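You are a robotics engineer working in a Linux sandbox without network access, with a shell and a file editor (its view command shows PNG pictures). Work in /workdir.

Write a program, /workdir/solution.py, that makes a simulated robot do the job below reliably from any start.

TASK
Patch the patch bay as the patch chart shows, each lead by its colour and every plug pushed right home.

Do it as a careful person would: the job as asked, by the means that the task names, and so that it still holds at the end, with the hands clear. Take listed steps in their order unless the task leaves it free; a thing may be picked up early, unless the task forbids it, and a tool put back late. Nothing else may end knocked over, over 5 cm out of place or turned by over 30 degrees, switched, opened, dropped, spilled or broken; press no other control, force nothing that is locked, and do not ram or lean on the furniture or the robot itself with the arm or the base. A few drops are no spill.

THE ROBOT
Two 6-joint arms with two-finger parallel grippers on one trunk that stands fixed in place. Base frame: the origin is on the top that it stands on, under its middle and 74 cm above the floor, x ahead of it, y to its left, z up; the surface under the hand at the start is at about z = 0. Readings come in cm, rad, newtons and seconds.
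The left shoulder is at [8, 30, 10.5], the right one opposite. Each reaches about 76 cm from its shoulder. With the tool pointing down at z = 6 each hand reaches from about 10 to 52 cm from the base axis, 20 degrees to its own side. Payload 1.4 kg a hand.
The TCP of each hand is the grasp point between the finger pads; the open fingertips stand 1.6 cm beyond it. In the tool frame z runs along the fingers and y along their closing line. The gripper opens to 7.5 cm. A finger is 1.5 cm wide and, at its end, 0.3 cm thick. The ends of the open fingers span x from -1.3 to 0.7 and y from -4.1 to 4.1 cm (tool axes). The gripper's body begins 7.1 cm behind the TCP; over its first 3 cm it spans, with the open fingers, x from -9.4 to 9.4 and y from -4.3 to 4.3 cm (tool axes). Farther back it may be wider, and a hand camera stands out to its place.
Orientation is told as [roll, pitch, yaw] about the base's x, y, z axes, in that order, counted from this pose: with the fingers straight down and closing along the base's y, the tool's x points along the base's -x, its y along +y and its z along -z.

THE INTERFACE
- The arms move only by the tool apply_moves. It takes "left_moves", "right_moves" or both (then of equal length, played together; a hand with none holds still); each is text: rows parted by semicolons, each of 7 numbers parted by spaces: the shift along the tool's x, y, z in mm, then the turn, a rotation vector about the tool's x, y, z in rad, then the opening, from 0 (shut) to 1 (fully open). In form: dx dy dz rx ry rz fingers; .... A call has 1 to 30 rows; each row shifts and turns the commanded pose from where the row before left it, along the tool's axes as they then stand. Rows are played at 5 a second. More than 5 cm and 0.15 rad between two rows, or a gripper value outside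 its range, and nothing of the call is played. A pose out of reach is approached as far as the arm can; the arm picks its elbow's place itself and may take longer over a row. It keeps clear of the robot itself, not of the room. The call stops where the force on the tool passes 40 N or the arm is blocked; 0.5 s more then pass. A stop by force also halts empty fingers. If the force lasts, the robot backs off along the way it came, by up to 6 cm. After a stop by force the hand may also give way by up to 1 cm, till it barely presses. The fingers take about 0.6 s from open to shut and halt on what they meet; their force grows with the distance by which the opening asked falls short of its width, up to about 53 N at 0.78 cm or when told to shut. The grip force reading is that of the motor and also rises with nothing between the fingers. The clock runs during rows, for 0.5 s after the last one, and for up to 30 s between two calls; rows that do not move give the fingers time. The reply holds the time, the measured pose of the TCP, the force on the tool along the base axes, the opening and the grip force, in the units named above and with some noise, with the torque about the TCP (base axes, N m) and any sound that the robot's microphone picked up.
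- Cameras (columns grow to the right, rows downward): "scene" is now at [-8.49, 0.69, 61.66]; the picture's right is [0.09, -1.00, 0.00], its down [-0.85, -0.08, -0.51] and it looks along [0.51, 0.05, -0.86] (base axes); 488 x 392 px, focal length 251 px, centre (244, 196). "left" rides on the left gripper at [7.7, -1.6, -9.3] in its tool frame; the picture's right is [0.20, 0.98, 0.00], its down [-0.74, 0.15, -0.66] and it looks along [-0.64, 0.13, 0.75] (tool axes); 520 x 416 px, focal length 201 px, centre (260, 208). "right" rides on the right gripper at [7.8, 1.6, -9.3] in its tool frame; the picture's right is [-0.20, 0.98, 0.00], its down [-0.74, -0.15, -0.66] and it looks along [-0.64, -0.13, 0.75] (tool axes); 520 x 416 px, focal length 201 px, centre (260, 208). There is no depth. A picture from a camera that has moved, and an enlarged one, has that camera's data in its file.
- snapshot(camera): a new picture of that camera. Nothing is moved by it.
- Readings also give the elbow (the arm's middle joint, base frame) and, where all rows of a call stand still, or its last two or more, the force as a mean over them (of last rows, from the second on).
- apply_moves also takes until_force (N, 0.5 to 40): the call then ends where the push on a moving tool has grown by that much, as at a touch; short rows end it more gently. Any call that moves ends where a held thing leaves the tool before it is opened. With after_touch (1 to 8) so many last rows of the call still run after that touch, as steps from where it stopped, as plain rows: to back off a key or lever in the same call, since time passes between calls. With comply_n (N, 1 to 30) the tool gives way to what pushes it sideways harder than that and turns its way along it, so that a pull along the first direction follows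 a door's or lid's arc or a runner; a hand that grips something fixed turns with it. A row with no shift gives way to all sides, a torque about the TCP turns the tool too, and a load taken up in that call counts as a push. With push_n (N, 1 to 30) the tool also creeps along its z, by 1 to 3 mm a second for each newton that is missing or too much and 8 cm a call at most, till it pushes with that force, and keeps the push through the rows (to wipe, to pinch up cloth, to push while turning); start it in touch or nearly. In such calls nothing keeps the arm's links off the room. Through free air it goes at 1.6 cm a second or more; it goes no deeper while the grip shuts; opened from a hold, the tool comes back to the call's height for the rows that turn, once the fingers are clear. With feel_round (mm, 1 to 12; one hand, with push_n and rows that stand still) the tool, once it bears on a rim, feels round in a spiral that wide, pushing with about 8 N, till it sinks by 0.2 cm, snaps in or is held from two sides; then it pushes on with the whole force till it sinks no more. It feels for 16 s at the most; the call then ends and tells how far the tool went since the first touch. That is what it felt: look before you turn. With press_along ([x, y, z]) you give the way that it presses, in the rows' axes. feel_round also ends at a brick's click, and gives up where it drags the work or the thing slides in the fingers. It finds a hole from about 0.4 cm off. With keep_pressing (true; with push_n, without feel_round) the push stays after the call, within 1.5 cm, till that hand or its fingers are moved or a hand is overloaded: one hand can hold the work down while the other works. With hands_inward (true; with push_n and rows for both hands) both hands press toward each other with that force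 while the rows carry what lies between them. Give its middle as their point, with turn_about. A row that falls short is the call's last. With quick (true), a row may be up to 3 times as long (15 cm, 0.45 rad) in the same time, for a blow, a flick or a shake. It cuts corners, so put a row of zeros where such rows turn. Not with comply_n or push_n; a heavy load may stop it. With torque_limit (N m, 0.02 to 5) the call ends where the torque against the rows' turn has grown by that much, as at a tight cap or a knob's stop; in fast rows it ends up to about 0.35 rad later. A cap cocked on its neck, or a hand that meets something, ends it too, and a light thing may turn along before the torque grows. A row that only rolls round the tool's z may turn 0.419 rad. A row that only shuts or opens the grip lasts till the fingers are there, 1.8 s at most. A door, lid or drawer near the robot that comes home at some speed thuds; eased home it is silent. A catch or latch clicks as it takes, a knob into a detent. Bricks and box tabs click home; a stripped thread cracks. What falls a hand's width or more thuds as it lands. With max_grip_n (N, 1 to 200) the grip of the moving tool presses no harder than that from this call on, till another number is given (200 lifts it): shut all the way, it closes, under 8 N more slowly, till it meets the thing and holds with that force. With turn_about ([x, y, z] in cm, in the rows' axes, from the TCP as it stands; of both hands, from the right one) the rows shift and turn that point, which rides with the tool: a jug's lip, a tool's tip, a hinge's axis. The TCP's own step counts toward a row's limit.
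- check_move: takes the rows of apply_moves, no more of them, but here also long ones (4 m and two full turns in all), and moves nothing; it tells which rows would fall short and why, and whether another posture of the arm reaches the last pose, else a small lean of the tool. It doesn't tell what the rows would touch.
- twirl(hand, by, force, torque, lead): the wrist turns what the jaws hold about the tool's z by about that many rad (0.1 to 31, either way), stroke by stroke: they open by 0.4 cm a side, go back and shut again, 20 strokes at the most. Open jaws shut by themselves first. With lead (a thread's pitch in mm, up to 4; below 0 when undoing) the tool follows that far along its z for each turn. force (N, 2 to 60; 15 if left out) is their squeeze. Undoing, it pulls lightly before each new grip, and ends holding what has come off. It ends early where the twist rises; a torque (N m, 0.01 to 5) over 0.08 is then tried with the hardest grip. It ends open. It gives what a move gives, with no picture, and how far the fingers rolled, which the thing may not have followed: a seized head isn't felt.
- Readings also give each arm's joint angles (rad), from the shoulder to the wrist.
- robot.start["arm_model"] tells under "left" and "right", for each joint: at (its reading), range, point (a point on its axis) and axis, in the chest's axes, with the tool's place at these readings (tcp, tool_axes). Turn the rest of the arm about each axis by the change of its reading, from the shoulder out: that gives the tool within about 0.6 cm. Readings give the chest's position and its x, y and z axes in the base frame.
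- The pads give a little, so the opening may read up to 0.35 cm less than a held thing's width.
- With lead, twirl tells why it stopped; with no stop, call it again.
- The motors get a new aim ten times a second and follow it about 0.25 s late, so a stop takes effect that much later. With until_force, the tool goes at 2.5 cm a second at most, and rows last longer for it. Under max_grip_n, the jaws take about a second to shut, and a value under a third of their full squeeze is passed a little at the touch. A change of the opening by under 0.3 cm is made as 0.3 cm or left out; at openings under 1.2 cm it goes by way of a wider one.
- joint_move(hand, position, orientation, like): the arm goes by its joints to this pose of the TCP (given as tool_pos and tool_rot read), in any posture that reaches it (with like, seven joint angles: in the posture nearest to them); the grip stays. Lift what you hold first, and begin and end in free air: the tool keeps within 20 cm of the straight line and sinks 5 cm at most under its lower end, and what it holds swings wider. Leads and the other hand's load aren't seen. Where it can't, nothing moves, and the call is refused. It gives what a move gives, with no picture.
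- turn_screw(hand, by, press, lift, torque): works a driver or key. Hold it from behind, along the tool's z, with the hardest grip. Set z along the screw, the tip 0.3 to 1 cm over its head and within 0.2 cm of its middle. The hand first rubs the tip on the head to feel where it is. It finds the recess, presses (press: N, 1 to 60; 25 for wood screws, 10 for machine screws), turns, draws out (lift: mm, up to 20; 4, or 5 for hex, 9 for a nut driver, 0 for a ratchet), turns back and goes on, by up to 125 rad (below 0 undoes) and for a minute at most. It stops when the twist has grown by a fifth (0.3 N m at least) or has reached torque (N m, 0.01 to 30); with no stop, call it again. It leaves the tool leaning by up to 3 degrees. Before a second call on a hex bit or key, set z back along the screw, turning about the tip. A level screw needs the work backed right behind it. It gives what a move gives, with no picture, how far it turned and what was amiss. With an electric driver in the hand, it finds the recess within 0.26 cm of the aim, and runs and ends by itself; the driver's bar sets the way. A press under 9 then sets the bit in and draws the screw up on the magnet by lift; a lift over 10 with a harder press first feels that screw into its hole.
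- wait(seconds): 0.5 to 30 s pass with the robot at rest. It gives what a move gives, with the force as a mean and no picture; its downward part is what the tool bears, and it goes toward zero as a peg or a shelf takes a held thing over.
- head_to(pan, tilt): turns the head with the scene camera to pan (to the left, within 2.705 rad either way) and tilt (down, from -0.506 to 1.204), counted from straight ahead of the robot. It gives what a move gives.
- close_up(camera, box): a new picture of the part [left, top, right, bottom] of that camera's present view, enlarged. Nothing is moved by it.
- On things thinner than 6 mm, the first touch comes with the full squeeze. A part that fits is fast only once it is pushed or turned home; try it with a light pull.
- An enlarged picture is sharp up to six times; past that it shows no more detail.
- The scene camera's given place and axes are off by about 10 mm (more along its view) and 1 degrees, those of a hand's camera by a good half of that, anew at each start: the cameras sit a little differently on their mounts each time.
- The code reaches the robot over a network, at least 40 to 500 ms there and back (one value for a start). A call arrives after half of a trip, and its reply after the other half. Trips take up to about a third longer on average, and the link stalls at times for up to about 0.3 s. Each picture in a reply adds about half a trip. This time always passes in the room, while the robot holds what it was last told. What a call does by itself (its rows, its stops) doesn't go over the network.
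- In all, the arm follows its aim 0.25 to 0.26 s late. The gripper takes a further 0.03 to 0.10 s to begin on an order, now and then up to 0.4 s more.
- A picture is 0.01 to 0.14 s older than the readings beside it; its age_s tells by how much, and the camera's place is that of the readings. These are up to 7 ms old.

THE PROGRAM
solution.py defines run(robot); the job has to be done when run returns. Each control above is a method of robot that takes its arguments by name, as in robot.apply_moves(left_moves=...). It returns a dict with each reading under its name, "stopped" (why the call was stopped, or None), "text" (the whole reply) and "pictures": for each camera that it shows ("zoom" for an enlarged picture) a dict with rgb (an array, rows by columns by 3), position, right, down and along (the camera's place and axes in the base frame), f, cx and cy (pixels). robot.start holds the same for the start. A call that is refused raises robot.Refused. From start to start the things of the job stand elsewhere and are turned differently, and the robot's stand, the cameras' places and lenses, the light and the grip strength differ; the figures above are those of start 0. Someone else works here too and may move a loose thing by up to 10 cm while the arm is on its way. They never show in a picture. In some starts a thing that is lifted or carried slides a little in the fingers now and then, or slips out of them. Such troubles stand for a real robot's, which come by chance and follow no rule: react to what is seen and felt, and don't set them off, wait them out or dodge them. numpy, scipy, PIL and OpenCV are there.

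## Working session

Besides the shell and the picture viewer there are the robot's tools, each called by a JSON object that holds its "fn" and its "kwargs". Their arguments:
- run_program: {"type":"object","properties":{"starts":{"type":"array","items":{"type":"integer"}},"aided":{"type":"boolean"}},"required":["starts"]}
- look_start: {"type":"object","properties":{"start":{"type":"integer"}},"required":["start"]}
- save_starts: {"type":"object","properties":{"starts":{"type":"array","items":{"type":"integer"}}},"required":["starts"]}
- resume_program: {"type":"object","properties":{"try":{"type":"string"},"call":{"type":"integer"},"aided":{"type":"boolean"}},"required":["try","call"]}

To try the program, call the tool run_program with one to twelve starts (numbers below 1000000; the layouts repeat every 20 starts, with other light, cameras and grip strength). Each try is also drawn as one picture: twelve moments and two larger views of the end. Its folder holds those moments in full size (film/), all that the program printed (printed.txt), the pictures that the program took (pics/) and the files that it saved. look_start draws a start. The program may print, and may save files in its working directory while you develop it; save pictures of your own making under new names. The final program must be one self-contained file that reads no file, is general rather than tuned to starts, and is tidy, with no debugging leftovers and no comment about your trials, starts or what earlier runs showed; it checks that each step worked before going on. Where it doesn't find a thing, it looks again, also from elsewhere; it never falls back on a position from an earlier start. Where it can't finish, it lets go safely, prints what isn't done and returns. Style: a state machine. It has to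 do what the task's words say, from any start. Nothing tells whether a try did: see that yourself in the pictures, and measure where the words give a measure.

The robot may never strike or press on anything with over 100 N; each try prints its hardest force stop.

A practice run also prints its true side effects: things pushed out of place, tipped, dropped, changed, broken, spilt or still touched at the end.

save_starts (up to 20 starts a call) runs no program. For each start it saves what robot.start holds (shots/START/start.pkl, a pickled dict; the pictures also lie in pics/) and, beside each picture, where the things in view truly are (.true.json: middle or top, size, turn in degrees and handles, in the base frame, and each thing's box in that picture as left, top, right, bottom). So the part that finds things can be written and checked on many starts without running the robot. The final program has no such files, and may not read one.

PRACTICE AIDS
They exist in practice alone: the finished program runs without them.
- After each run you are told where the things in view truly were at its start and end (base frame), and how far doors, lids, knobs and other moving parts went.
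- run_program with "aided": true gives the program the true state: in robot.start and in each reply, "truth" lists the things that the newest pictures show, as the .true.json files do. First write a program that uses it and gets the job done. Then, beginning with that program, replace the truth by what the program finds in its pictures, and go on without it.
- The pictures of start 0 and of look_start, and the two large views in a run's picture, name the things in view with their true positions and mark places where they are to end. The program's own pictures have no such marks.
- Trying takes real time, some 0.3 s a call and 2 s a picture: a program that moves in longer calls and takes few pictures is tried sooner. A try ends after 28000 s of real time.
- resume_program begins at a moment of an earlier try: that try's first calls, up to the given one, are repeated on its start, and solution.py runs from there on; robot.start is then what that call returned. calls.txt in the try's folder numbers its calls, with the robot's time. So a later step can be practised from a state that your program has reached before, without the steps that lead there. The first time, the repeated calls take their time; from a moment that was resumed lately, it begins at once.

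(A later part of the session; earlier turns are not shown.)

```bash
cd /workdir; wc -l src/*; cat src/k_job.py
```

```text
    81 src/a_head.py
    99 src/b_view.py
   257 src/c_plug.py
   107 src/d_bay.py
    96 src/e_chart.py
   244 src/f_arm.py
   481 src/g_plan.py
   348 src/h_eyes.py
   746 src/k_job.py
    33 src/x_debug.py
  2492 total
# ---------------------------------------------------------------- the job

OVER_ARCHES = 7.0                      # the height over the panel from which a tip comes down between the patched leads
LOOKOUTS = ((40, 25, -75), (20, 14, -10), (26, 30, 0))      # x, y and bearing from which the left hand looks round
PIN_WIDTH, BARREL_WIDTH = (0.3, 0.8), (1.0, 1.55)           # what the fingers read when they hold these
TRIES = 14                             # setbacks that one lead may cost
STRIKES = 5                            # setbacks in a row before the hands lay their plugs down


class State(enum.Enum):
    SET_UP = enum.auto()
    SURVEY = enum.auto()
    SEARCH = enum.auto()
    APPROACH = enum.auto()
    PICK = enum.auto()
    FREE = enum.auto()
    SHIFT = enum.auto()
    OFFER = enum.auto()
    TAKE = enum.auto()
    DRAW = enum.auto()
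    AIM = enum.auto()
    ENTER = enum.auto()
    PRESS = enum.auto()
    REGRIP = enum.auto()
    PULL = enum.auto()
    RELEASE = enum.auto()
    REVISIT = enum.auto()
    RECOVER = enum.auto()
    DONE = enum.auto()


class Patcher:
    """The state machine. Each state is a method that returns the next one."""

    def __init__(self, robot):
        self.link = Link(robot)
        self.arms = {arm.side: arm for arm in (Arm(self.link, 'left'), Arm(self.link, 'right'))}
        self.giver, self.taker = self.arms.values()
        self.room = Room(self.arms)
        self.head = self.chart = self.print_ = None
        self.setbacks = Counter()      # by colour
        self.strikes = 0
        self.sides = {}                # the side from which a lead was last picked up, by colour
        self.catches = {}              # where a lead is caught under the bay, by colour
        self.fumbles = Counter()       # tries at the loose plug of a lead that is half patched, by colour
        self.proud = {}                # jacks whose plug isn't known to be home, and how often it was revisited
        self.pinched = Counter()       # by jack, how often something has kept a plug from going home
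        self.discord = np.zeros(3)     # how far the left hand finds a plug from where the right one reads it
        # The lead in hand: its colour, the plug to pick and how, where the rest of it lies and how it was laid out.
        self.colour = self.plug = self.by_pin = self.grasp = self.bias = self.end = self.laid = self.meeting = None
        # The plug being plugged in: its jack, the hand's bearing, and how deep it is in.
        self.jack = self.held = self.target = self.yaw = self.depth = self.regripped = None

    def run(self):
        state = State.SET_UP
        while state is not State.DONE:
            note('=====', state.name, self.colour, self.jack, self.link.readings['clock'])  #DBG
            try:
                state = getattr(self, state.name.lower())()
            except (Setback, self.link.robot.Refused) as trouble:
                print(f'{state.name}: {trouble}')
                note('SETBACK', state.name, trouble)  #DBG
                self.setbacks[self.colour] += 1
                self.strikes += getattr(trouble, 'strikes', 1)
                self.room.vary(self.setbacks[self.colour])
                state = State.RECOVER
        self.report()

    def report(self):
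        if self.chart is None:
            print('Not done: the bay and its chart were not made out, so nothing is patched.')
            return
        left = [f'{colour} in {("back", "front")[row]} jack {column + 1}'
                for colour in self.chart for row, column in self.open_jacks(colour)]
        left += [f'the plug in {("back", "front")[row]} jack {column + 1} pushed home' for row, column in self.proud]
        print('Not done: ' + ', '.join(left) if left else 'All leads are patched.')

    # -- what is known

    def open_jacks(self, colour):
        return [jack for jack in enumerate(self.chart[colour]) if jack not in self.room.seated]

    def plugged_jack(self, colour):
        return next((jack for jack, other in self.room.seated.items() if other == colour), None)

    def tether(self, arm):
        """The rear of the present lead's other plug, if that is plugged in or in the other hand."""
        other, jack = self.arms[-arm.side], self.plugged_jack(self.colour)
        if other.load is not None:
            return rear(placed(other.load, other.pose))
        return None if jack is None else self.room.mouth(jack) + 2 * BARREL_HALF * UP

    def leash(self, arm):
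        """The point that holds the present lead, and how far from it the hand may lay its plug."""
        if self.colour in self.catches:
            return self.catches[self.colour], flat_distance(self.catches[self.colour], arm.pose.p) - 1
        return (arm.pose.p, np.inf) if self.tether(arm) is None else (self.tether(arm), TETHER - 4)

    def pickers(self, colour):
        """The sides that may pick a lead up: those whose other hand reaches its jacks well."""
        merits = {side: min(plugging_way(self.room, self.arms[-side], jack)[0] for jack in self.open_jacks(colour))
                  for side in self.arms}
        return [side for side in merits if merits[side] > max(merits.values()) - 2.5]

    def onward(self):
        """The state that follows from what the hands hold."""
        if self.taker.load is None:
            return State.SURVEY if self.giver.load is None else State.OFFER
        unheld = self.giver.load is None and self.plugged_jack(self.colour) is None
        return State.DRAW if unheld and self.setbacks[self.colour] < TRIES - 3 else State.AIM

    def check_grip(self, arm, width):
        if not width[0] < arm.gap < width[1]:
            arm.load = None
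            raise Setback(f"the {arm.hand} hand hasn't got the {self.colour} plug: its fingers are {arm.gap} cm apart")

    # -- moving about

    def is_parked(self, arm):
        return np.linalg.norm(arm.pose.p - parked(arm.side).p) < 3

    def travel(self, arm, goal, then=()):
        """Takes a hand to a pose by the best way that the robot allows."""
        first = steps(arm.pose, ready(arm.side), 3.0, 0.13) if self.is_parked(arm) else []
        way = route(self.room, arm, first[-1] if first else arm.pose, goal, allowed=lambda way: arm.reaches(first + way))
        arm.follow([*first, *way, *then])

    def carry(self, goal):
        """Takes the taker to a pose at the bay. The giver comes along if it holds the lead's other plug."""
        if self.giver.load is None:
            self.travel(self.taker, goal)
            return
        self.check_grip(self.giver, PIN_WIDTH)
        wait = waiting_pose(self.room, self.giver, [goal, self.target.pose(self.held.plug, self.yaw, -2.0)])
        note('wait', wait.p, wait.R[:, 2])  #DBG
        self.link.follow(in_step({arm: route(self.room, arm, arm.pose, pose, alone=True)
                                  for arm, pose in ((self.giver, wait), (self.taker, goal))}))

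    def park(self, arm):
        if not self.is_parked(arm):
            self.travel(arm, ready(arm.side), steps(ready(arm.side), parked(arm.side), 3.0, 0.13))

    def back_off(self, arm, shift):
        """A short straight move, as far as it doesn't take the arm's links into anything."""
        def space(pose):
            return self.room.space(Figure(arm.side, pose, arm.gap).body)

        least, way = min(space(arm.pose) - 0.2, 0.5), steps(arm.pose, eased(arm.side, shifted(arm.pose, shift)), 2.0, 0.12)
        arm.follow(list(itertools.takewhile(lambda pose: space(pose) > least, way)) or [arm.pose])

    def lay_down(self, arm):
        """Puts the hand's plug on the table where it can be picked up again."""
        lay = resting_pose(self.room, arm.side, arm.pose, arm.load, self.pickers(self.colour), *self.leash(arm))
        if lay is None:
            raise Setback('there is no free place for the plug')
        self.travel(arm, shifted(lay, 2.5 * UP))
        arm.glide(lay, 1.0)
        arm.grip(BARREL_GAP)
        arm.load = None
        self.back_off(arm, 4 * UP)

    # -- finding out what to do next

    def set_up(self):
        """Clears the view, then reads the bay and the chart."""
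        for arm in self.arms.values():
            self.park(arm)
            for lean in (-0.3, -0.3, None):
                if calibrate(arm) or lean is None:
                    break
                arm.glide(Pose(arm.pose.p, arm.pose.R @ turn([0, -lean, 0])))
        self.head = Head(self.link, HEAD_TILT - 0.08 * self.setbacks[None])
        panel, view = self.head.find_bay(blank_print(), JACK_PATCHES)
        self.print_ = top_view(view, view.grey, panel, PRINT_HALF, PRINT_SCALE)[0]
        self.room.bay = self.head.set_level(panel)
        self.room.edges = [table_edge(self.head.lens, side) for side in (1, -1)]
        self.chart, self.room.board = self.head.read_chart()
        print('Chart (back jack, front jack):', {colour: (a + 1, b + 1) for colour, (a, b) in self.chart.items()})
        note('edges', self.room.edges, 'board', self.room.board.p, self.room.board.R[:, 0])  #DBG
        return State.SURVEY

    def survey(self):
        """Checks the bay, finds the loose plugs and chooses the next one."""
        self.colour, self.strikes = None, 0
        for arm in self.arms.values():
            self.park(arm)
        self.check_bay()
        wanted = [colour for colour in self.chart if self.open_jacks(colour) and self.setbacks[colour] < TRIES]
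        for self.jack, visits in self.proud.items():
            if visits < (1 if wanted else 4):
                self.colour = self.room.seated[self.jack]
                self.set_giver(-max(self.arms, key=lambda side: plugging_way(self.room, self.arms[side], self.jack)[0]))
                return State.REVISIT
        if not wanted:
            return State.DONE
        self.room.vary(0)
        self.find_loose()
        self.find_catches()
        begun = [colour for colour in wanted if self.plugged_jack(colour) is not None]
        if self.choose(begun or wanted):
            return State.APPROACH
        self.colour = min(begun or wanted, key=lambda colour: self.setbacks[colour])
        if not begun:
            return State.SEARCH
        # The loose plug is out of reach or sight: its lead is unplugged to draw it into the open.
        self.jack, self.fumbles[self.colour] = self.plugged_jack(self.colour), 0
        self.proud.pop(self.jack, None)
        self.set_giver(self.sides[self.colour])
        self.setbacks[self.colour] += 1
        return State.REVISIT

    def set_giver(self, side):
        self.giver, self.taker = self.arms[side], self.arms[-side]

    def check_bay(self):
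        """Finds the bay again, and takes a jack that shows empty off the list of those done."""
        panel, view = self.head.find_bay(self.print_, JACK_PATCHES + LABEL_PATCHES, self.room.bay)
        self.room.bay = level_pose(panel)
        mark(view, 'bay', panel=panel, whole=True)  #DBG
        for jack in list(self.room.seated):
            patch = (*JACKS[jack][:2], 1.0, 1.0)
            worths = match_patches(view, self.print_, [patch], panel, 0.25)[2]
            if worths.max(initial=0) > 0.85:
                print(f'The {self.room.seated.pop(jack)} plug has come out of its jack.')
                note('NOTE came out', jack)  #DBG
                self.proud.pop(jack, None)

    def find_loose(self):
        """Lists the plugs that the head sees lying about."""
        views = [self.head.look(np.array([[x, y * side, 0] for x in (8, 50) for y in (-4, 50)])) for side in (1, -1)]
        self.room.loose = []
        for colour in filter(self.open_jacks, self.chart):
            plugs = best_apart([plug for view in views for plug in lying_plugs(view, self.room, colour)])
            self.room.loose += [(colour, plug) for plug in plugs if self.may_be(colour, plug)][:len(self.open_jacks(colour))]
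        for view in views: mark(view, 'survey', [p for _, p in self.room.loose], whole=True)  #DBG
        note('loose', [(c[0], p.centre.round(1).tolist(), round(bearing(p.axis)), round(p.score, 2)) for c, p in self.room.loose])  #DBG

    def may_be(self, colour, plug):
        """Whether a plug that seems to lie there can be the loose one of its lead."""
        if colour == self.colour and self.taker.load is not None:
            return flat_distance(plug.centre, self.taker.pose.p) < CABLE
        jack = self.plugged_jack(colour)
        return jack is None or flat_distance(plug.centre, self.room.mouth(jack)) < CABLE

    def find_catches(self):
        """Notes which of the leads that lie as they were found run under the bay."""
        for colour in set(self.chart) - set(self.sides):
            found = [self.room.catch(plug) for other, plug in self.room.loose if other == colour]
            place, length = max(found, key=lambda catch: catch[1], default=(None, 0))
            self.catches.pop(colour, None)
            if length > 0:
                self.catches[colour] = place
        note('catches', self.catches)  #DBG

    def choose(self, wanted):
        """Settles on a loose plug and a hand for it: caught leads first, then near ones."""
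        choices = []
        for colour in wanted:
            caught, begun, pickers = colour in self.catches, self.plugged_jack(colour) is not None, self.pickers(colour)
            plugs = [plug for other, plug in self.room.loose if other == colour and self.fumbles[colour] < 2]
            self.room.vary(self.setbacks[colour])
            for k, (plug, by_pin) in enumerate(itertools.product(plugs, {begun, not caught})):
                grasp = best_grasp(self.room, plug, pickers if by_pin else self.arms, by_pin)
                if grasp is None:
                    continue
                end = next((other.centre for other in plugs if other is not plug), plug.centre)
                cost = grasp.cost + 0.7 * self.setbacks[colour] + 12 * max(0.6 - plug.score, 0) + 4 * self.room.whims[-1 - k]
                if caught:
                    cost += 0.3 * flat_distance(plug.centre, self.catches[colour]) - 12
                else:
                    # The lead's bend turns with the plug, and its other end should not come round toward the bay.
                    swings_back = grasp.side * (end - plug.centre) @ np.cross(plug.axis, UP) > 0
                    cost += 5 * (not by_pin) + 2 * swings_back - 3 * (colour in self.sides) + 0.08 * abs(plug.centre + end)[1]
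                choices.append((cost, colour, plug, by_pin, grasp.side, end))
        if choices:
            _, self.colour, self.plug, self.by_pin, side, self.end = min(choices, key=lambda choice: choice[0])
            self.set_giver(side)
            self.room.vary(self.setbacks[self.colour])
            self.fumbles[self.colour] += self.plugged_jack(self.colour) is not None
< truncated lines 292-461 >
...2:
                self.discord += 0.6 * (taker.side * (plug.centre - offered.centre) - self.discord)
            taker.opening = gap / STROKE
            seen = within(plug, taker.pose)
            note('offer', *seen[:2])  #DBG
            if np.all(np.abs(seen.centre - HOLD) < np.array([0.35, 0.3, 0.3]) + 0.1 * max(look - 2, 0)):
                taker.grip(0)
                if BARREL_WIDTH[0] < taker.gap < BARREL_WIDTH[1]:
                    return seen._replace(centre=seen.centre * [1, 0, 1], axis=unit(seen.axis * [1, 0, 1]))
                note('NOTE gap', taker.gap)  #DBG
                taker.grip(gap)
                break
            if look > 2 and np.linalg.norm(taker.pose.p - goal.p) > 0.9:
                note('NOTE stalled')  #DBG
                break
            x, _, z = within(plug, planned).axis
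            hold = barrel_hold(plug, yaw, np.clip(np.degrees(np.arctan2(x, z)), HOLD_ANGLE - 5, HOLD_ANGLE + 6))
            goal = stand_off(hold, distance)
            taker.glide(goal, 1.0)
        taker.glide(stand_off(planned, 5), 1.5)
        return None

    def take(self):
        """The taker takes the plug by its barrel, and the giver makes room."""
        giver, taker = self.giver, self.taker
        # Wide fingers pass a cable that leans aside, but take in one that hangs down again, and may meet the giver's.
        wide = LOOKING_GAP if self.plugged_jack(self.colour) is None else WIDE_GAP
        for yaw, gap in zip(self.meeting.yaws, (wide, BARREL_GAP, LOOKING_GAP)):
            self.check_grip(giver, PIN_WIDTH)
            seen = self.close_in(yaw, gap)
            if seen is not None:
                break
        else:
            raise Setback(f"the {taker.hand} hand doesn't get round the {self.colour} plug")
        giver.grip(LETTING_GAP)
        giver.load, taker.load, self.laid, self.strikes = None, seen, None, 0
        self.held = Held(taker, self.colour, seen)
        giver.glide(backed_off(giver.pose), 2.0)
        self.park(giver)
        self.held.measure()
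        return self.onward()

    def draw(self):
        """Lifts the lead till it hangs free and lays it out straight, so that the giver can pick its second plug."""
        arm = self.taker
        self.check_grip(arm, BARREL_WIDTH)
        if self.room.from_bay(arm.pose.p * [1, 1, 0] + UP) < 2:
            self.back_off(arm, UP * max(HANG_Z - 8 - arm.pose.p[2], 1))
        last = within(self.plug, self.laid) if self.laid and self.plug.score else None
        others = [plug for colour, plug in self.room.loose if colour != self.colour]
        way = drawing_way(self.room, arm, others, last) or drawing_way(self.room, arm, others, None)
        if not way:
            return State.AIM
        (hang, low, end), laid = way
        likely = placed(last or Plug(SPAN * heading(0), heading(0), 0.0), laid)._replace(score=0.0)
        note('draw', hang.p, round(bearing(hang.R[:, 2])), end.p, round(bearing(-end.R[:, 0])), end.R[:, 2], 'likely', likely.centre, last is not None)  #DBG
        hoist = [arm.pose, *route(self.room, arm, arm.pose, hang)]
        arm.follow([pose for a, b in zip(hoist, hoist[1:]) for pose in steps(a, b, 1.6, 0.12)] + [hang] * 12)
        arm.follow(sweep(arm.side, hang, low, 1.5) + sweep(arm.side, low, end, 1.5))
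        self.check_grip(arm, BARREL_WIDTH)
        self.find_loose()
        self.plug = max([plug for colour, plug in self.room.loose if colour == self.colour], default=likely,
                        key=lambda plug: plug.score - 0.02 * flat_distance(plug.centre, likely.centre))
        note('drawn', self.plug.centre - likely.centre, round(bearing(self.plug.axis) - bearing(likely.axis)), within(self.plug, laid).centre)  #DBG
        self.end, self.by_pin, self.laid = end.p, True, laid
        return State.APPROACH

    # -- plugging in

    def find_jack(self):
        """Finds the panel from a little way off, then takes the hand high over the jack."""
        held, target, arm = self.held, self.target, self.taker
        for back in (7, 10, 4, 13):
            self.yaw = plugging_way(self.room, arm, self.jack, held.plug)[1]
            if leeway(joints_for(arm.side, target.pose(held.plug, self.yaw, -PIN_LENGTH))) < 0:
                raise Setback(f"the {arm.hand} hand doesn't reach the jack", STRIKES)
            aside = -back * heading(self.yaw) @ target.panel.R.T
            self.carry(eased(arm.side, target.pose(held.plug, self.yaw, OVER_ARCHES, aside)))
            if arm.load is not None:
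                held.measure()
                arm.load = held.plug
            expected = target.mouth
            if not target.search():
                continue
            self.room.bay = level_pose(target.panel)
            if flat_distance(target.mouth, expected) < 4:
                self.carry(eased(arm.side, target.pose(held.plug, self.yaw, OVER_ARCHES)))
                return
        raise Setback("the hand's camera doesn't find the panel")

    def aim(self):
        """Brings the plug's tip square over a jack: first the one on the taker's side, which twists the lead less."""
        self.jack = max(self.open_jacks(self.colour), key=lambda jack: self.taker.side * JACKS[jack][1])
        self.target = Target(self.taker, self.room, self.print_, self.jack)
        self.find_jack()
        self.held.measure()
        if not self.held.views:
            raise Setback(f"the {self.colour} plug isn't to be seen in the fingers")
        return State.ENTER

    def come_down(self, aside=0.0):
        """Lowers the tip to just over the jack, or a place beside it, setting it right on the way.

        It comes straight down: a cable that the pin pushed along would end up under the barrel's rim.
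        """
        held, target, arm = self.held, self.target, self.taker

        def lower(*heights):
            poses = [arm.pose] + [eased(arm.side, target.pose(held.plug, self.yaw, height, aside)) for height in heights]
            arm.follow([pose for a, b in zip(poses, poses[1:]) for pose in steps(a, b, 0.9, 0.05)])

        for _ in range(6):
            if not target.look(held):
                self.find_jack()
                continue
            off = target.offset(held.tip) - aside
            if off[2] > 4.5 or not held.views:
                lower(max(off[2] - 0.6, 2.2), 2.2)
                held.measure()
            elif np.linalg.norm(off[:2]) < 0.22 + 0.2 * np.linalg.norm(aside) and off[2] < 1.1:
                return
            else:
                lower(1.4, 1.0, 0.7)

    def brush(self, quarter):
        """Draws the pin across the jack, between its neighbours, to push any cable off it."""
        side = 2.5 * heading(bearing(self.target.panel.R[:, 0]) + 90 * quarter - 45)
        self.come_down(side)
        way = [(0.3, 1), *((0.15, share) for share in np.linspace(1, -1, 10)), (0.6, -0.8), (0.7, -0.4), (0.7, -0.1), (0.7, 0)]
        self.taker.follow([self.target.pose(self.held.plug, self.yaw, height, share * side) for height, share in way], free=False)

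    def enter(self):
        """Sets the tip into the jack's mouth. After a miss it aims the other way."""
        held, target, arm = self.held, self.target, self.taker
        self.link.snapped, self.regripped, aside = False, False, np.zeros(3)
        for attempt in range(6):
            if attempt in (2, 5) or attempt == 0 and self.pinched[self.jack]:
                self.brush(self.pinched[self.jack] + attempt)
            self.come_down()
            arm.follow([target.pose(held.plug, self.yaw, height, aside) for height in (0.45, 0.3, 0, -0.3, -0.7, -1.1)], free=False)
            target.look(held)
            self.depth = target.depth(held.plug)
            if self.depth > 0.5 and np.linalg.norm(target.offset(held.root)[:2]) < 0.8:
                self.room.seated[self.jack], self.proud[self.jack], arm.load = self.colour, 0, None
                return State.PRESS
            aside = (aside - 0.6 * target.offset(held.tip)) * [1, 1, 0] + 0.04 * attempt * heading(137 * attempt)
            aside *= 0.33 / max(np.linalg.norm(aside), 0.33)
            self.back_off(arm, 2.5 * UP)
            held.measure()
        raise Setback(f"the {self.colour} plug doesn't find its jack", 3)

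    def press(self):
        """Rocks the plug about the jack's mouth under a growing push till it is heard to snap home."""
        held, arm, tip, least = self.held, self.taker, self.held.tip, self.depth - 0.5
        # The arm bends under the push, so the panel seems to be elsewhere for that long.
        target = copy.copy(self.target)
        # The hardest pushes could squash a cable under the barrel, so they are left for a plug that has stalled often.
        for push in PUSHES[:max(self.pinched[self.jack], 1) + 2]:
            upright = target.pose(held.plug, self.yaw, -min(self.depth + 1.2, PIN_LENGTH + 0.2))
            rocks = [np.radians(4) * heading(45 * k) for k in range(9)]
            path = [Pose(target.mouth + turn(w) @ (upright.p - target.mouth), turn(w) @ upright.R)
                    for w in (np.zeros(3), *rocks, np.zeros(3))]
            arm.follow(path, free=False, push=-push * UP)
            target.look(held, creeping=True)
            # The hand has sunk as far as the plug, but for what the plug may have slid in the fingers.
            least = max(least, -target.offset(tip)[2] - 0.9)
            self.depth = max(target.depth(held.plug), least)
            note('press', push, 'snap' * self.link.snapped, round(least, 2), round(self.depth, 2))  #DBG
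            if self.link.snapped:
                return State.RELEASE
            if push > PUSHES[0] and self.depth < 1.4:
                return State.PULL
            if arm.gap < BARREL_WIDTH[0] or (held.tip - tip) @ held.plug.axis < -0.7:
                break
        return State.PULL if self.regripped else State.REGRIP

    def regrip(self):
        """Lets go of a plug that has stalled in its jack, which also frees a cable that the fingers held down."""
        self.taker.relax()
        self.taker.grip(LETTING_GAP)
        return self.grip_standing(np.clip(self.depth, 0.8, 2.8))

    def grip_standing(self, depth):
        """Takes hold of the plug that stands about so deep in the jack. Gives the next state."""
        held, target, arm = self.held, self.target, self.taker
        self.regripped = True
        for miss in range(3):
            if miss:
                arm.grip(LOOKING_GAP)
            target.look()
            arm.settle(target.pose(HELD, self.yaw, 0.2 - depth - 0.3 * miss))
            arm.grip(0)
            if BARREL_WIDTH[0] < arm.gap < BARREL_WIDTH[1]:
                break
        if arm.gap < PIN_WIDTH[1]:
            self.unseat()
        self.check_grip(arm, BARREL_WIDTH)
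        target.look()
        held.plug, held.views = target.standing(depth), []
        target.look(held, creeping=True)
        self.depth = np.clip(target.depth(held.plug), depth - 0.8, PIN_LENGTH)
        held.plug = target.standing(self.depth)
        return State.PRESS if self.jack in self.proud else State.PULL

    def unseat(self):
        del self.room.seated[self.jack]
        self.proud.pop(self.jack, None)

    def pull(self):
        """Draws the plug out of its jack: it doesn't go home, or its lead has to be laid anew."""
        held, target, arm = self.held, self.target, self.taker
        stuck = self.jack in self.proud
        self.proud.setdefault(self.jack, 0)
        arm.relax()
        for height in (3.0, 6.0):
            arm.glide(eased(arm.side, target.pose(held.plug, self.yaw, height)), 0.7, free=False)
            arm.relax()
            self.check_grip(arm, BARREL_WIDTH)
            if target.offset(held.tip)[2] > 0.3:
                break
        else:
            raise Setback(f"the {self.colour} plug doesn't come out")
        self.unseat()
        arm.load = held.plug
        if stuck:
            self.pinched[self.jack] += 1
            raise Setback(f"the {self.colour} plug doesn't go home")
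        return self.onward()

    def release(self):
        """Lets go of the plug that is home."""
        arm = self.taker
        del self.proud[self.jack]
        self.strikes = 0
        arm.relax()
        arm.grip(LETTING_GAP)
        self.target.look(self.held, True); note('released', round(self.target.depth(self.held.plug), 2))  #DBG
        self.back_off(arm, arm.pose.R @ [0, 0, -3.0] + 4 * UP)
        return self.onward()

    def revisit(self):
        """Comes down with open fingers round a plug that stands in its jack."""
        arm = self.taker
        arm.opening, self.link.snapped = LOOKING_GAP / STROKE, False
        if self.jack in self.proud:
            self.proud[self.jack] += 1
        self.held, self.target = Held(arm, self.colour, HELD), Target(arm, self.room, self.print_, self.jack)
        self.find_jack()
        for height in (1.5, -1.0):
            if not self.target.look():
                raise Setback("the hand's camera has lost the panel")
            arm.glide(self.target.pose(HELD, self.yaw, height), 0.8)
        return self.grip_standing(2.8)

    # -- after a setback

    def recover(self):
        """Goes on with the plugs that are still held. After too many setbacks they are laid on the table."""
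        go_on = self.strikes < STRIKES and self.setbacks[self.colour] < TRIES
        widths = {self.giver: PIN_WIDTH, self.taker: BARREL_WIDTH}
        for arm in sorted(widths, key=lambda arm: arm.load is not None):
            self.attempt(arm.relax)
            if arm.load is not None and arm.gap > PIN_WIDTH[0]:
                if self.room.from_bay(placed(arm.load, arm.pose).centre) < TIP + 1:
                    self.attempt(self.back_off, arm, 4.5 * UP)
                if go_on and widths[arm][0] < arm.gap < widths[arm][1]:
                    continue
                self.attempt(self.lay_down, arm)
            arm.load = None
            self.retire(arm)
        if self.setbacks[None] >= STRIKES:
            return State.DONE
        return State.SET_UP if self.chart is None else self.onward()

    def retire(self, arm):
        """Opens a hand and parks it, in whatever way works."""
        if self.is_parked(arm):
            return
        self.attempt(arm.grip, LETTING_GAP)
        outward = heading(bearing(arm.pose.p - SHOULDER * [1, arm.side, 1]))
        if not self.attempt(self.back_off, arm, arm.pose.R @ [0.5, 0, -5.0]):
            self.attempt(self.back_off, arm, 5 * outward + 2 * UP)
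        if not self.attempt(self.park, arm):
            self.attempt(arm.swing_to, parked(arm.side))

    def attempt(self, action, *arguments):
        """Tells whether an action worked."""
        try:
            action(*arguments)
        except (Setback, self.link.robot.Refused) as trouble:
            print(f'RECOVER: {trouble}')
            note('NOTE recover', action.__name__, str(trouble)[:50])  #DBG
            return False
        return True


def run(robot):
    Patcher(robot).run()
```

```bash
cd /workdir; sed -n 288,465p src/k_job.py
```

```text
                self.room.loose = [(colour, plug) for colour, plug in self.room.loose if colour != self.colour]
                self.room.loose += [(self.colour, plug) for plug in lying_plugs(view, self.room, self.colour)[:2]]
                mark(view, 'search', [p for _, p in self.room.loose])  #DBG
                if self.choose([self.colour]):
                    self.park(self.taker)
                    return State.APPROACH
            self.park(arm)
        raise Setback(f'no {self.colour} plug is in view and within reach')

    # -- picking up

    def plan_grasp(self):
        """The grasp in the hand's own readings, which are off from the room by `bias`."""
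        plug = self.plug._replace(centre=self.plug.centre - self.bias)
        for self.by_pin in (True, False) if self.by_pin and self.tether(self.giver) is None else (self.by_pin,):
            self.grasp = best_grasp(self.room, plug, [self.giver.side], self.by_pin, 0.0)
            if self.grasp is not None:
                note('grasp', self.by_pin, round(self.grasp.cost, 1), self.giver.hand, self.grasp.pose.p, self.grasp.pose.R[:, 2], self.grasp.gap, 'bias', self.bias)  #DBG
                return shifted(self.grasp.pose, self.bias)
        raise Setback(f'the {self.colour} plug lies where the {self.giver.hand} hand cannot take it')

    def adopt_plug(self, seen):
        """Takes the hand's sight of the chosen plug for the last one; a small difference is put down to the readings."""
        bias = (self.bias + seen.centre - self.plug.centre) * [1, 1, 0]
        self.bias = bias if np.linalg.norm(bias) < 2.2 else np.zeros(3)
        self.room.loose = [(colour, plug) for colour, plug in self.room.loose if plug is not self.plug]
        self.plug = seen

    def approach(self):
        """Brings the hand over the plug, and follows the plug if it has been moved."""
        arm = self.giver
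        arm.opening, self.bias = LOOKING_GAP / STROKE, np.zeros(3)
        for _ in range(3):
            pose = self.plan_grasp()
            hovers = [eased(arm.side, shifted(pose, pose.R @ [x, 0, z])) for x, z in ((-3.5, -7), (0, -7), (2, -7), (0, -11))]
            self.travel(arm, max(hovers, key=lambda hover: min(self.room.clearance(arm.side, hover, LOOKING_GAP), 1.5)))
            view, expected = arm.look().placed(arm.pose), self.plug
            found = [plug for plug in lying_plugs(view, self.room, self.colour, expected.centre, 13) if self.may_be(self.colour, plug)]
            mark(view, 'hover', found, whole=True, colour=self.colour, guess=expected)  #DBG
            note('hover', [((p.centre - expected.centre).round(1).tolist(), round(bearing(p.axis)), round(p.score, 2)) for p in found])  #DBG
            if not any(flat_distance(plug.centre, expected.centre) < 3 for plug in found):
                found += filter(None, [sight_lying(arm, self.colour, expected)])
            if not found:
                break
            seen = max(found, key=lambda plug: plug.score - 0.1 * min(flat_distance(plug.centre, expected.centre), 4))
            stayed = flat_distance(seen.centre, expected.centre) < 3 and abs(seen.axis @ expected.axis) > 0.85
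            self.adopt_plug(seen._replace(axis=np.sign(seen.axis @ expected.axis) * seen.axis) if stayed else seen)
            if stayed:
                return State.PICK
        raise Setback(f"the {self.colour} plug isn't where it was seen")

    def line_up(self):
        """Holds the hand just over the plug till a close look agrees with where it is; gives the grasp."""
        arm, pose = self.giver, self.plan_grasp()
        for _ in range(3):
            above = shifted(pose, -2.5 * pose.R[:, 2])
            if self.room.clearance(arm.side, shifted(above, -self.bias), LOOKING_GAP) < 0:
                arm.opening = self.grasp.gap / STROKE
            if np.linalg.norm(rotvec(arm.pose.R.T @ pose.R)) > 0.6:
                self.travel(arm, eased(arm.side, shifted(above, 2 * UP)))
            arm.glide(above, 2.0)
            seen = sight_lying(arm, self.colour, self.plug)
            if seen is None:
                raise Setback(f"the {self.colour} plug isn't under the hand")
            self.adopt_plug(seen)
            pose = self.plan_grasp()
            if np.linalg.norm(pose.p - 2.5 * pose.R[:, 2] - arm.pose.p) < 1.8 and np.linalg.norm(rotvec(arm.pose.R.T @ pose.R)) < 0.3:
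                break
        return pose

    def pinch(self, pose, inward):
        """Comes down to a grasp and shuts the fingers, `inward` cm farther from the plug's tip."""
        arm, ahead = self.giver, heading(bearing(self.plug.axis))
        arm.opening, goal = self.grasp.gap / STROKE, shifted(pose, -inward * ahead)
        near = shifted(goal, 1.8 * (UP if self.by_pin else -pose.R[:, 2]))
        arm.follow(steps(arm.pose, near, 0.6, 0.06) + steps(near, shifted(goal, -0.3 * UP), 0.6, 0.06), free=False)
        if not self.by_pin:
            arm.relax()
        arm.grip(0)
        for _ in range(2):
            if self.by_pin and PIN_WIDTH[1] <= arm.gap < BARREL_WIDTH[1]:
                # The fingers' slanted edges have met the barrel.
                arm.grip(self.grasp.gap)
                goal = shifted(goal, 0.55 * ahead)
                arm.follow([shifted(goal, 0.6 * UP), shifted(goal, 0.6 * UP), goal, shifted(goal, -0.3 * UP)], free=False)
                arm.grip(0)

    def pick(self):
        """Takes the plug by its pin, or by its barrel if it first has to be freed or laid elsewhere."""
        arm = self.giver
        for miss in range(2):
            if miss:
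                arm.grip(LOOKING_GAP)
            pose = self.line_up()
            self.pinch(pose, self.by_pin * (0.5 * miss + 0.4 * (self.plug.axis[2] < -0.15)))
            if arm.gap > PIN_WIDTH[0]:
                break
        width = PIN_WIDTH if self.by_pin else BARREL_WIDTH
        self.check_grip(arm, width)
        arm.load, self.sides[self.colour] = within(self.plug, pose), arm.side
        self.back_off(arm, 2.2 * UP - 0.5 * pose.R[:, 2])
        self.check_grip(arm, width)
        if self.by_pin:
            self.strikes = 0
            return self.onward()
        return State.FREE if self.colour in self.catches else State.SHIFT

    def free(self):
        """Draws the lead out from under the bay. It is free once it follows the hand without holding it back."""
        arm = self.giver
        path = way_out(self.room, arm.side, arm.pose, arm.load, self.catches[self.colour])
        arm.follow(path, free=False)
        held_back = np.linalg.norm(arm.pose.p - path[-1].p)
        note('free', self.catches[self.colour], path[0].p, path[-1].p, held_back)  #DBG
        arm.relax()
        self.check_grip(arm, BARREL_WIDTH)
        if held_back < 2 and np.linalg.norm(arm.pose.p - self.catches[self.colour]) > CABLE - 5:
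            del self.catches[self.colour]
        return State.SHIFT

    def shift(self):
        """Lays the giver's plug where its pin can be taken."""
        self.lay_down(self.giver)
        self.setbacks[self.colour] += 0.5
        return State.SURVEY

    # -- handing over

    def offer(self):
        """Trails the lead to the front, from under any other, and stands its plug up between the hands."""
        arm, tether = self.giver, self.tether(self.giver)
        self.check_grip(arm, PIN_WIDTH)
        if not self.is_parked(self.taker):
            self.travel(self.taker, ready(self.taker.side))
        end = self.end if tether is None else tether
        way = meeting(self.room, arm.side, arm.load, end, tether is not None, -arm.side * self.discord)
        note('meeting', way.give.p, way.yaws[0])  #DBG
        x, y, z = arm.pose.p
        front = eased(arm.side, Pose(np.array([min(x, way.give.p[0]), np.clip(y, -20, 20), z]), arm.pose.R))
        if (tether is None and flat_distance(front.p, arm.pose.p) > 3 and leeway(joints_for(arm.side, front)) > 0.04
                and self.room.clearance(arm.side, front, arm.gap, arm.load) > 1):
            self.travel(arm, front)
        self.travel(arm, way.give)
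        self.check_grip(arm, PIN_WIDTH)
        if np.linalg.norm(arm.pose.p - way.give.p) > 2 and tether is None:
            self.catches[self.colour] = self.room.catch(self.plug)[0]
            return State.SHIFT
        self.meeting, self.end = way, way.give.p
        return State.TAKE

    def close_in(self, yaw, gap):
        """Shuts the taker's fingers round the offered barrel. Gives the plug in its axes, or None after backing off."""
        taker, offered = self.taker, placed(self.giver.load, self.giver.pose)
        plug = offered._replace(centre=offered.centre + taker.side * self.discord)
        goal = planned = barrel_hold(plug, yaw)
        taker.opening = 1.0
        self.travel(taker, stand_off(planned, 5))
        for look, distance in enumerate((2.2, 0, 0, 0, 0)):
            plug = sight_offered(taker, self.colour, plug._replace(axis=unit(plug.axis + offered.axis)), 1.0 if look else 2.8)
            if plug is None:
                break
            if look < 2:
                self.discord += 0.6 * (taker.side * (plug.centre - offered.centre) - self.discord)
            taker.opening = gap / STROKE
            seen = within(plug, taker.pose)
            note('offer', *seen[:2])  #DBG
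            if np.all(np.abs(seen.centre - HOLD) < np.array([0.35, 0.3, 0.3]) + 0.1 * max(look - 2, 0)):
                taker.grip(0)
                if BARREL_WIDTH[0] < taker.gap < BARREL_WIDTH[1]:
                    return seen._replace(centre=seen.centre * [1, 0, 1], axis=unit(seen.axis * [1, 0, 1]))
                note('NOTE gap', taker.gap)  #DBG
                taker.grip(gap)
                break
            if look > 2 and np.linalg.norm(taker.pose.p - goal.p) > 0.9:
                note('NOTE stalled')  #DBG
                break
            x, _, z = within(plug, planned).axis
            hold = barrel_hold(plug, yaw, np.clip(np.degrees(np.arctan2(x, z)), HOLD_ANGLE - 5, HOLD_ANGLE + 6))
```

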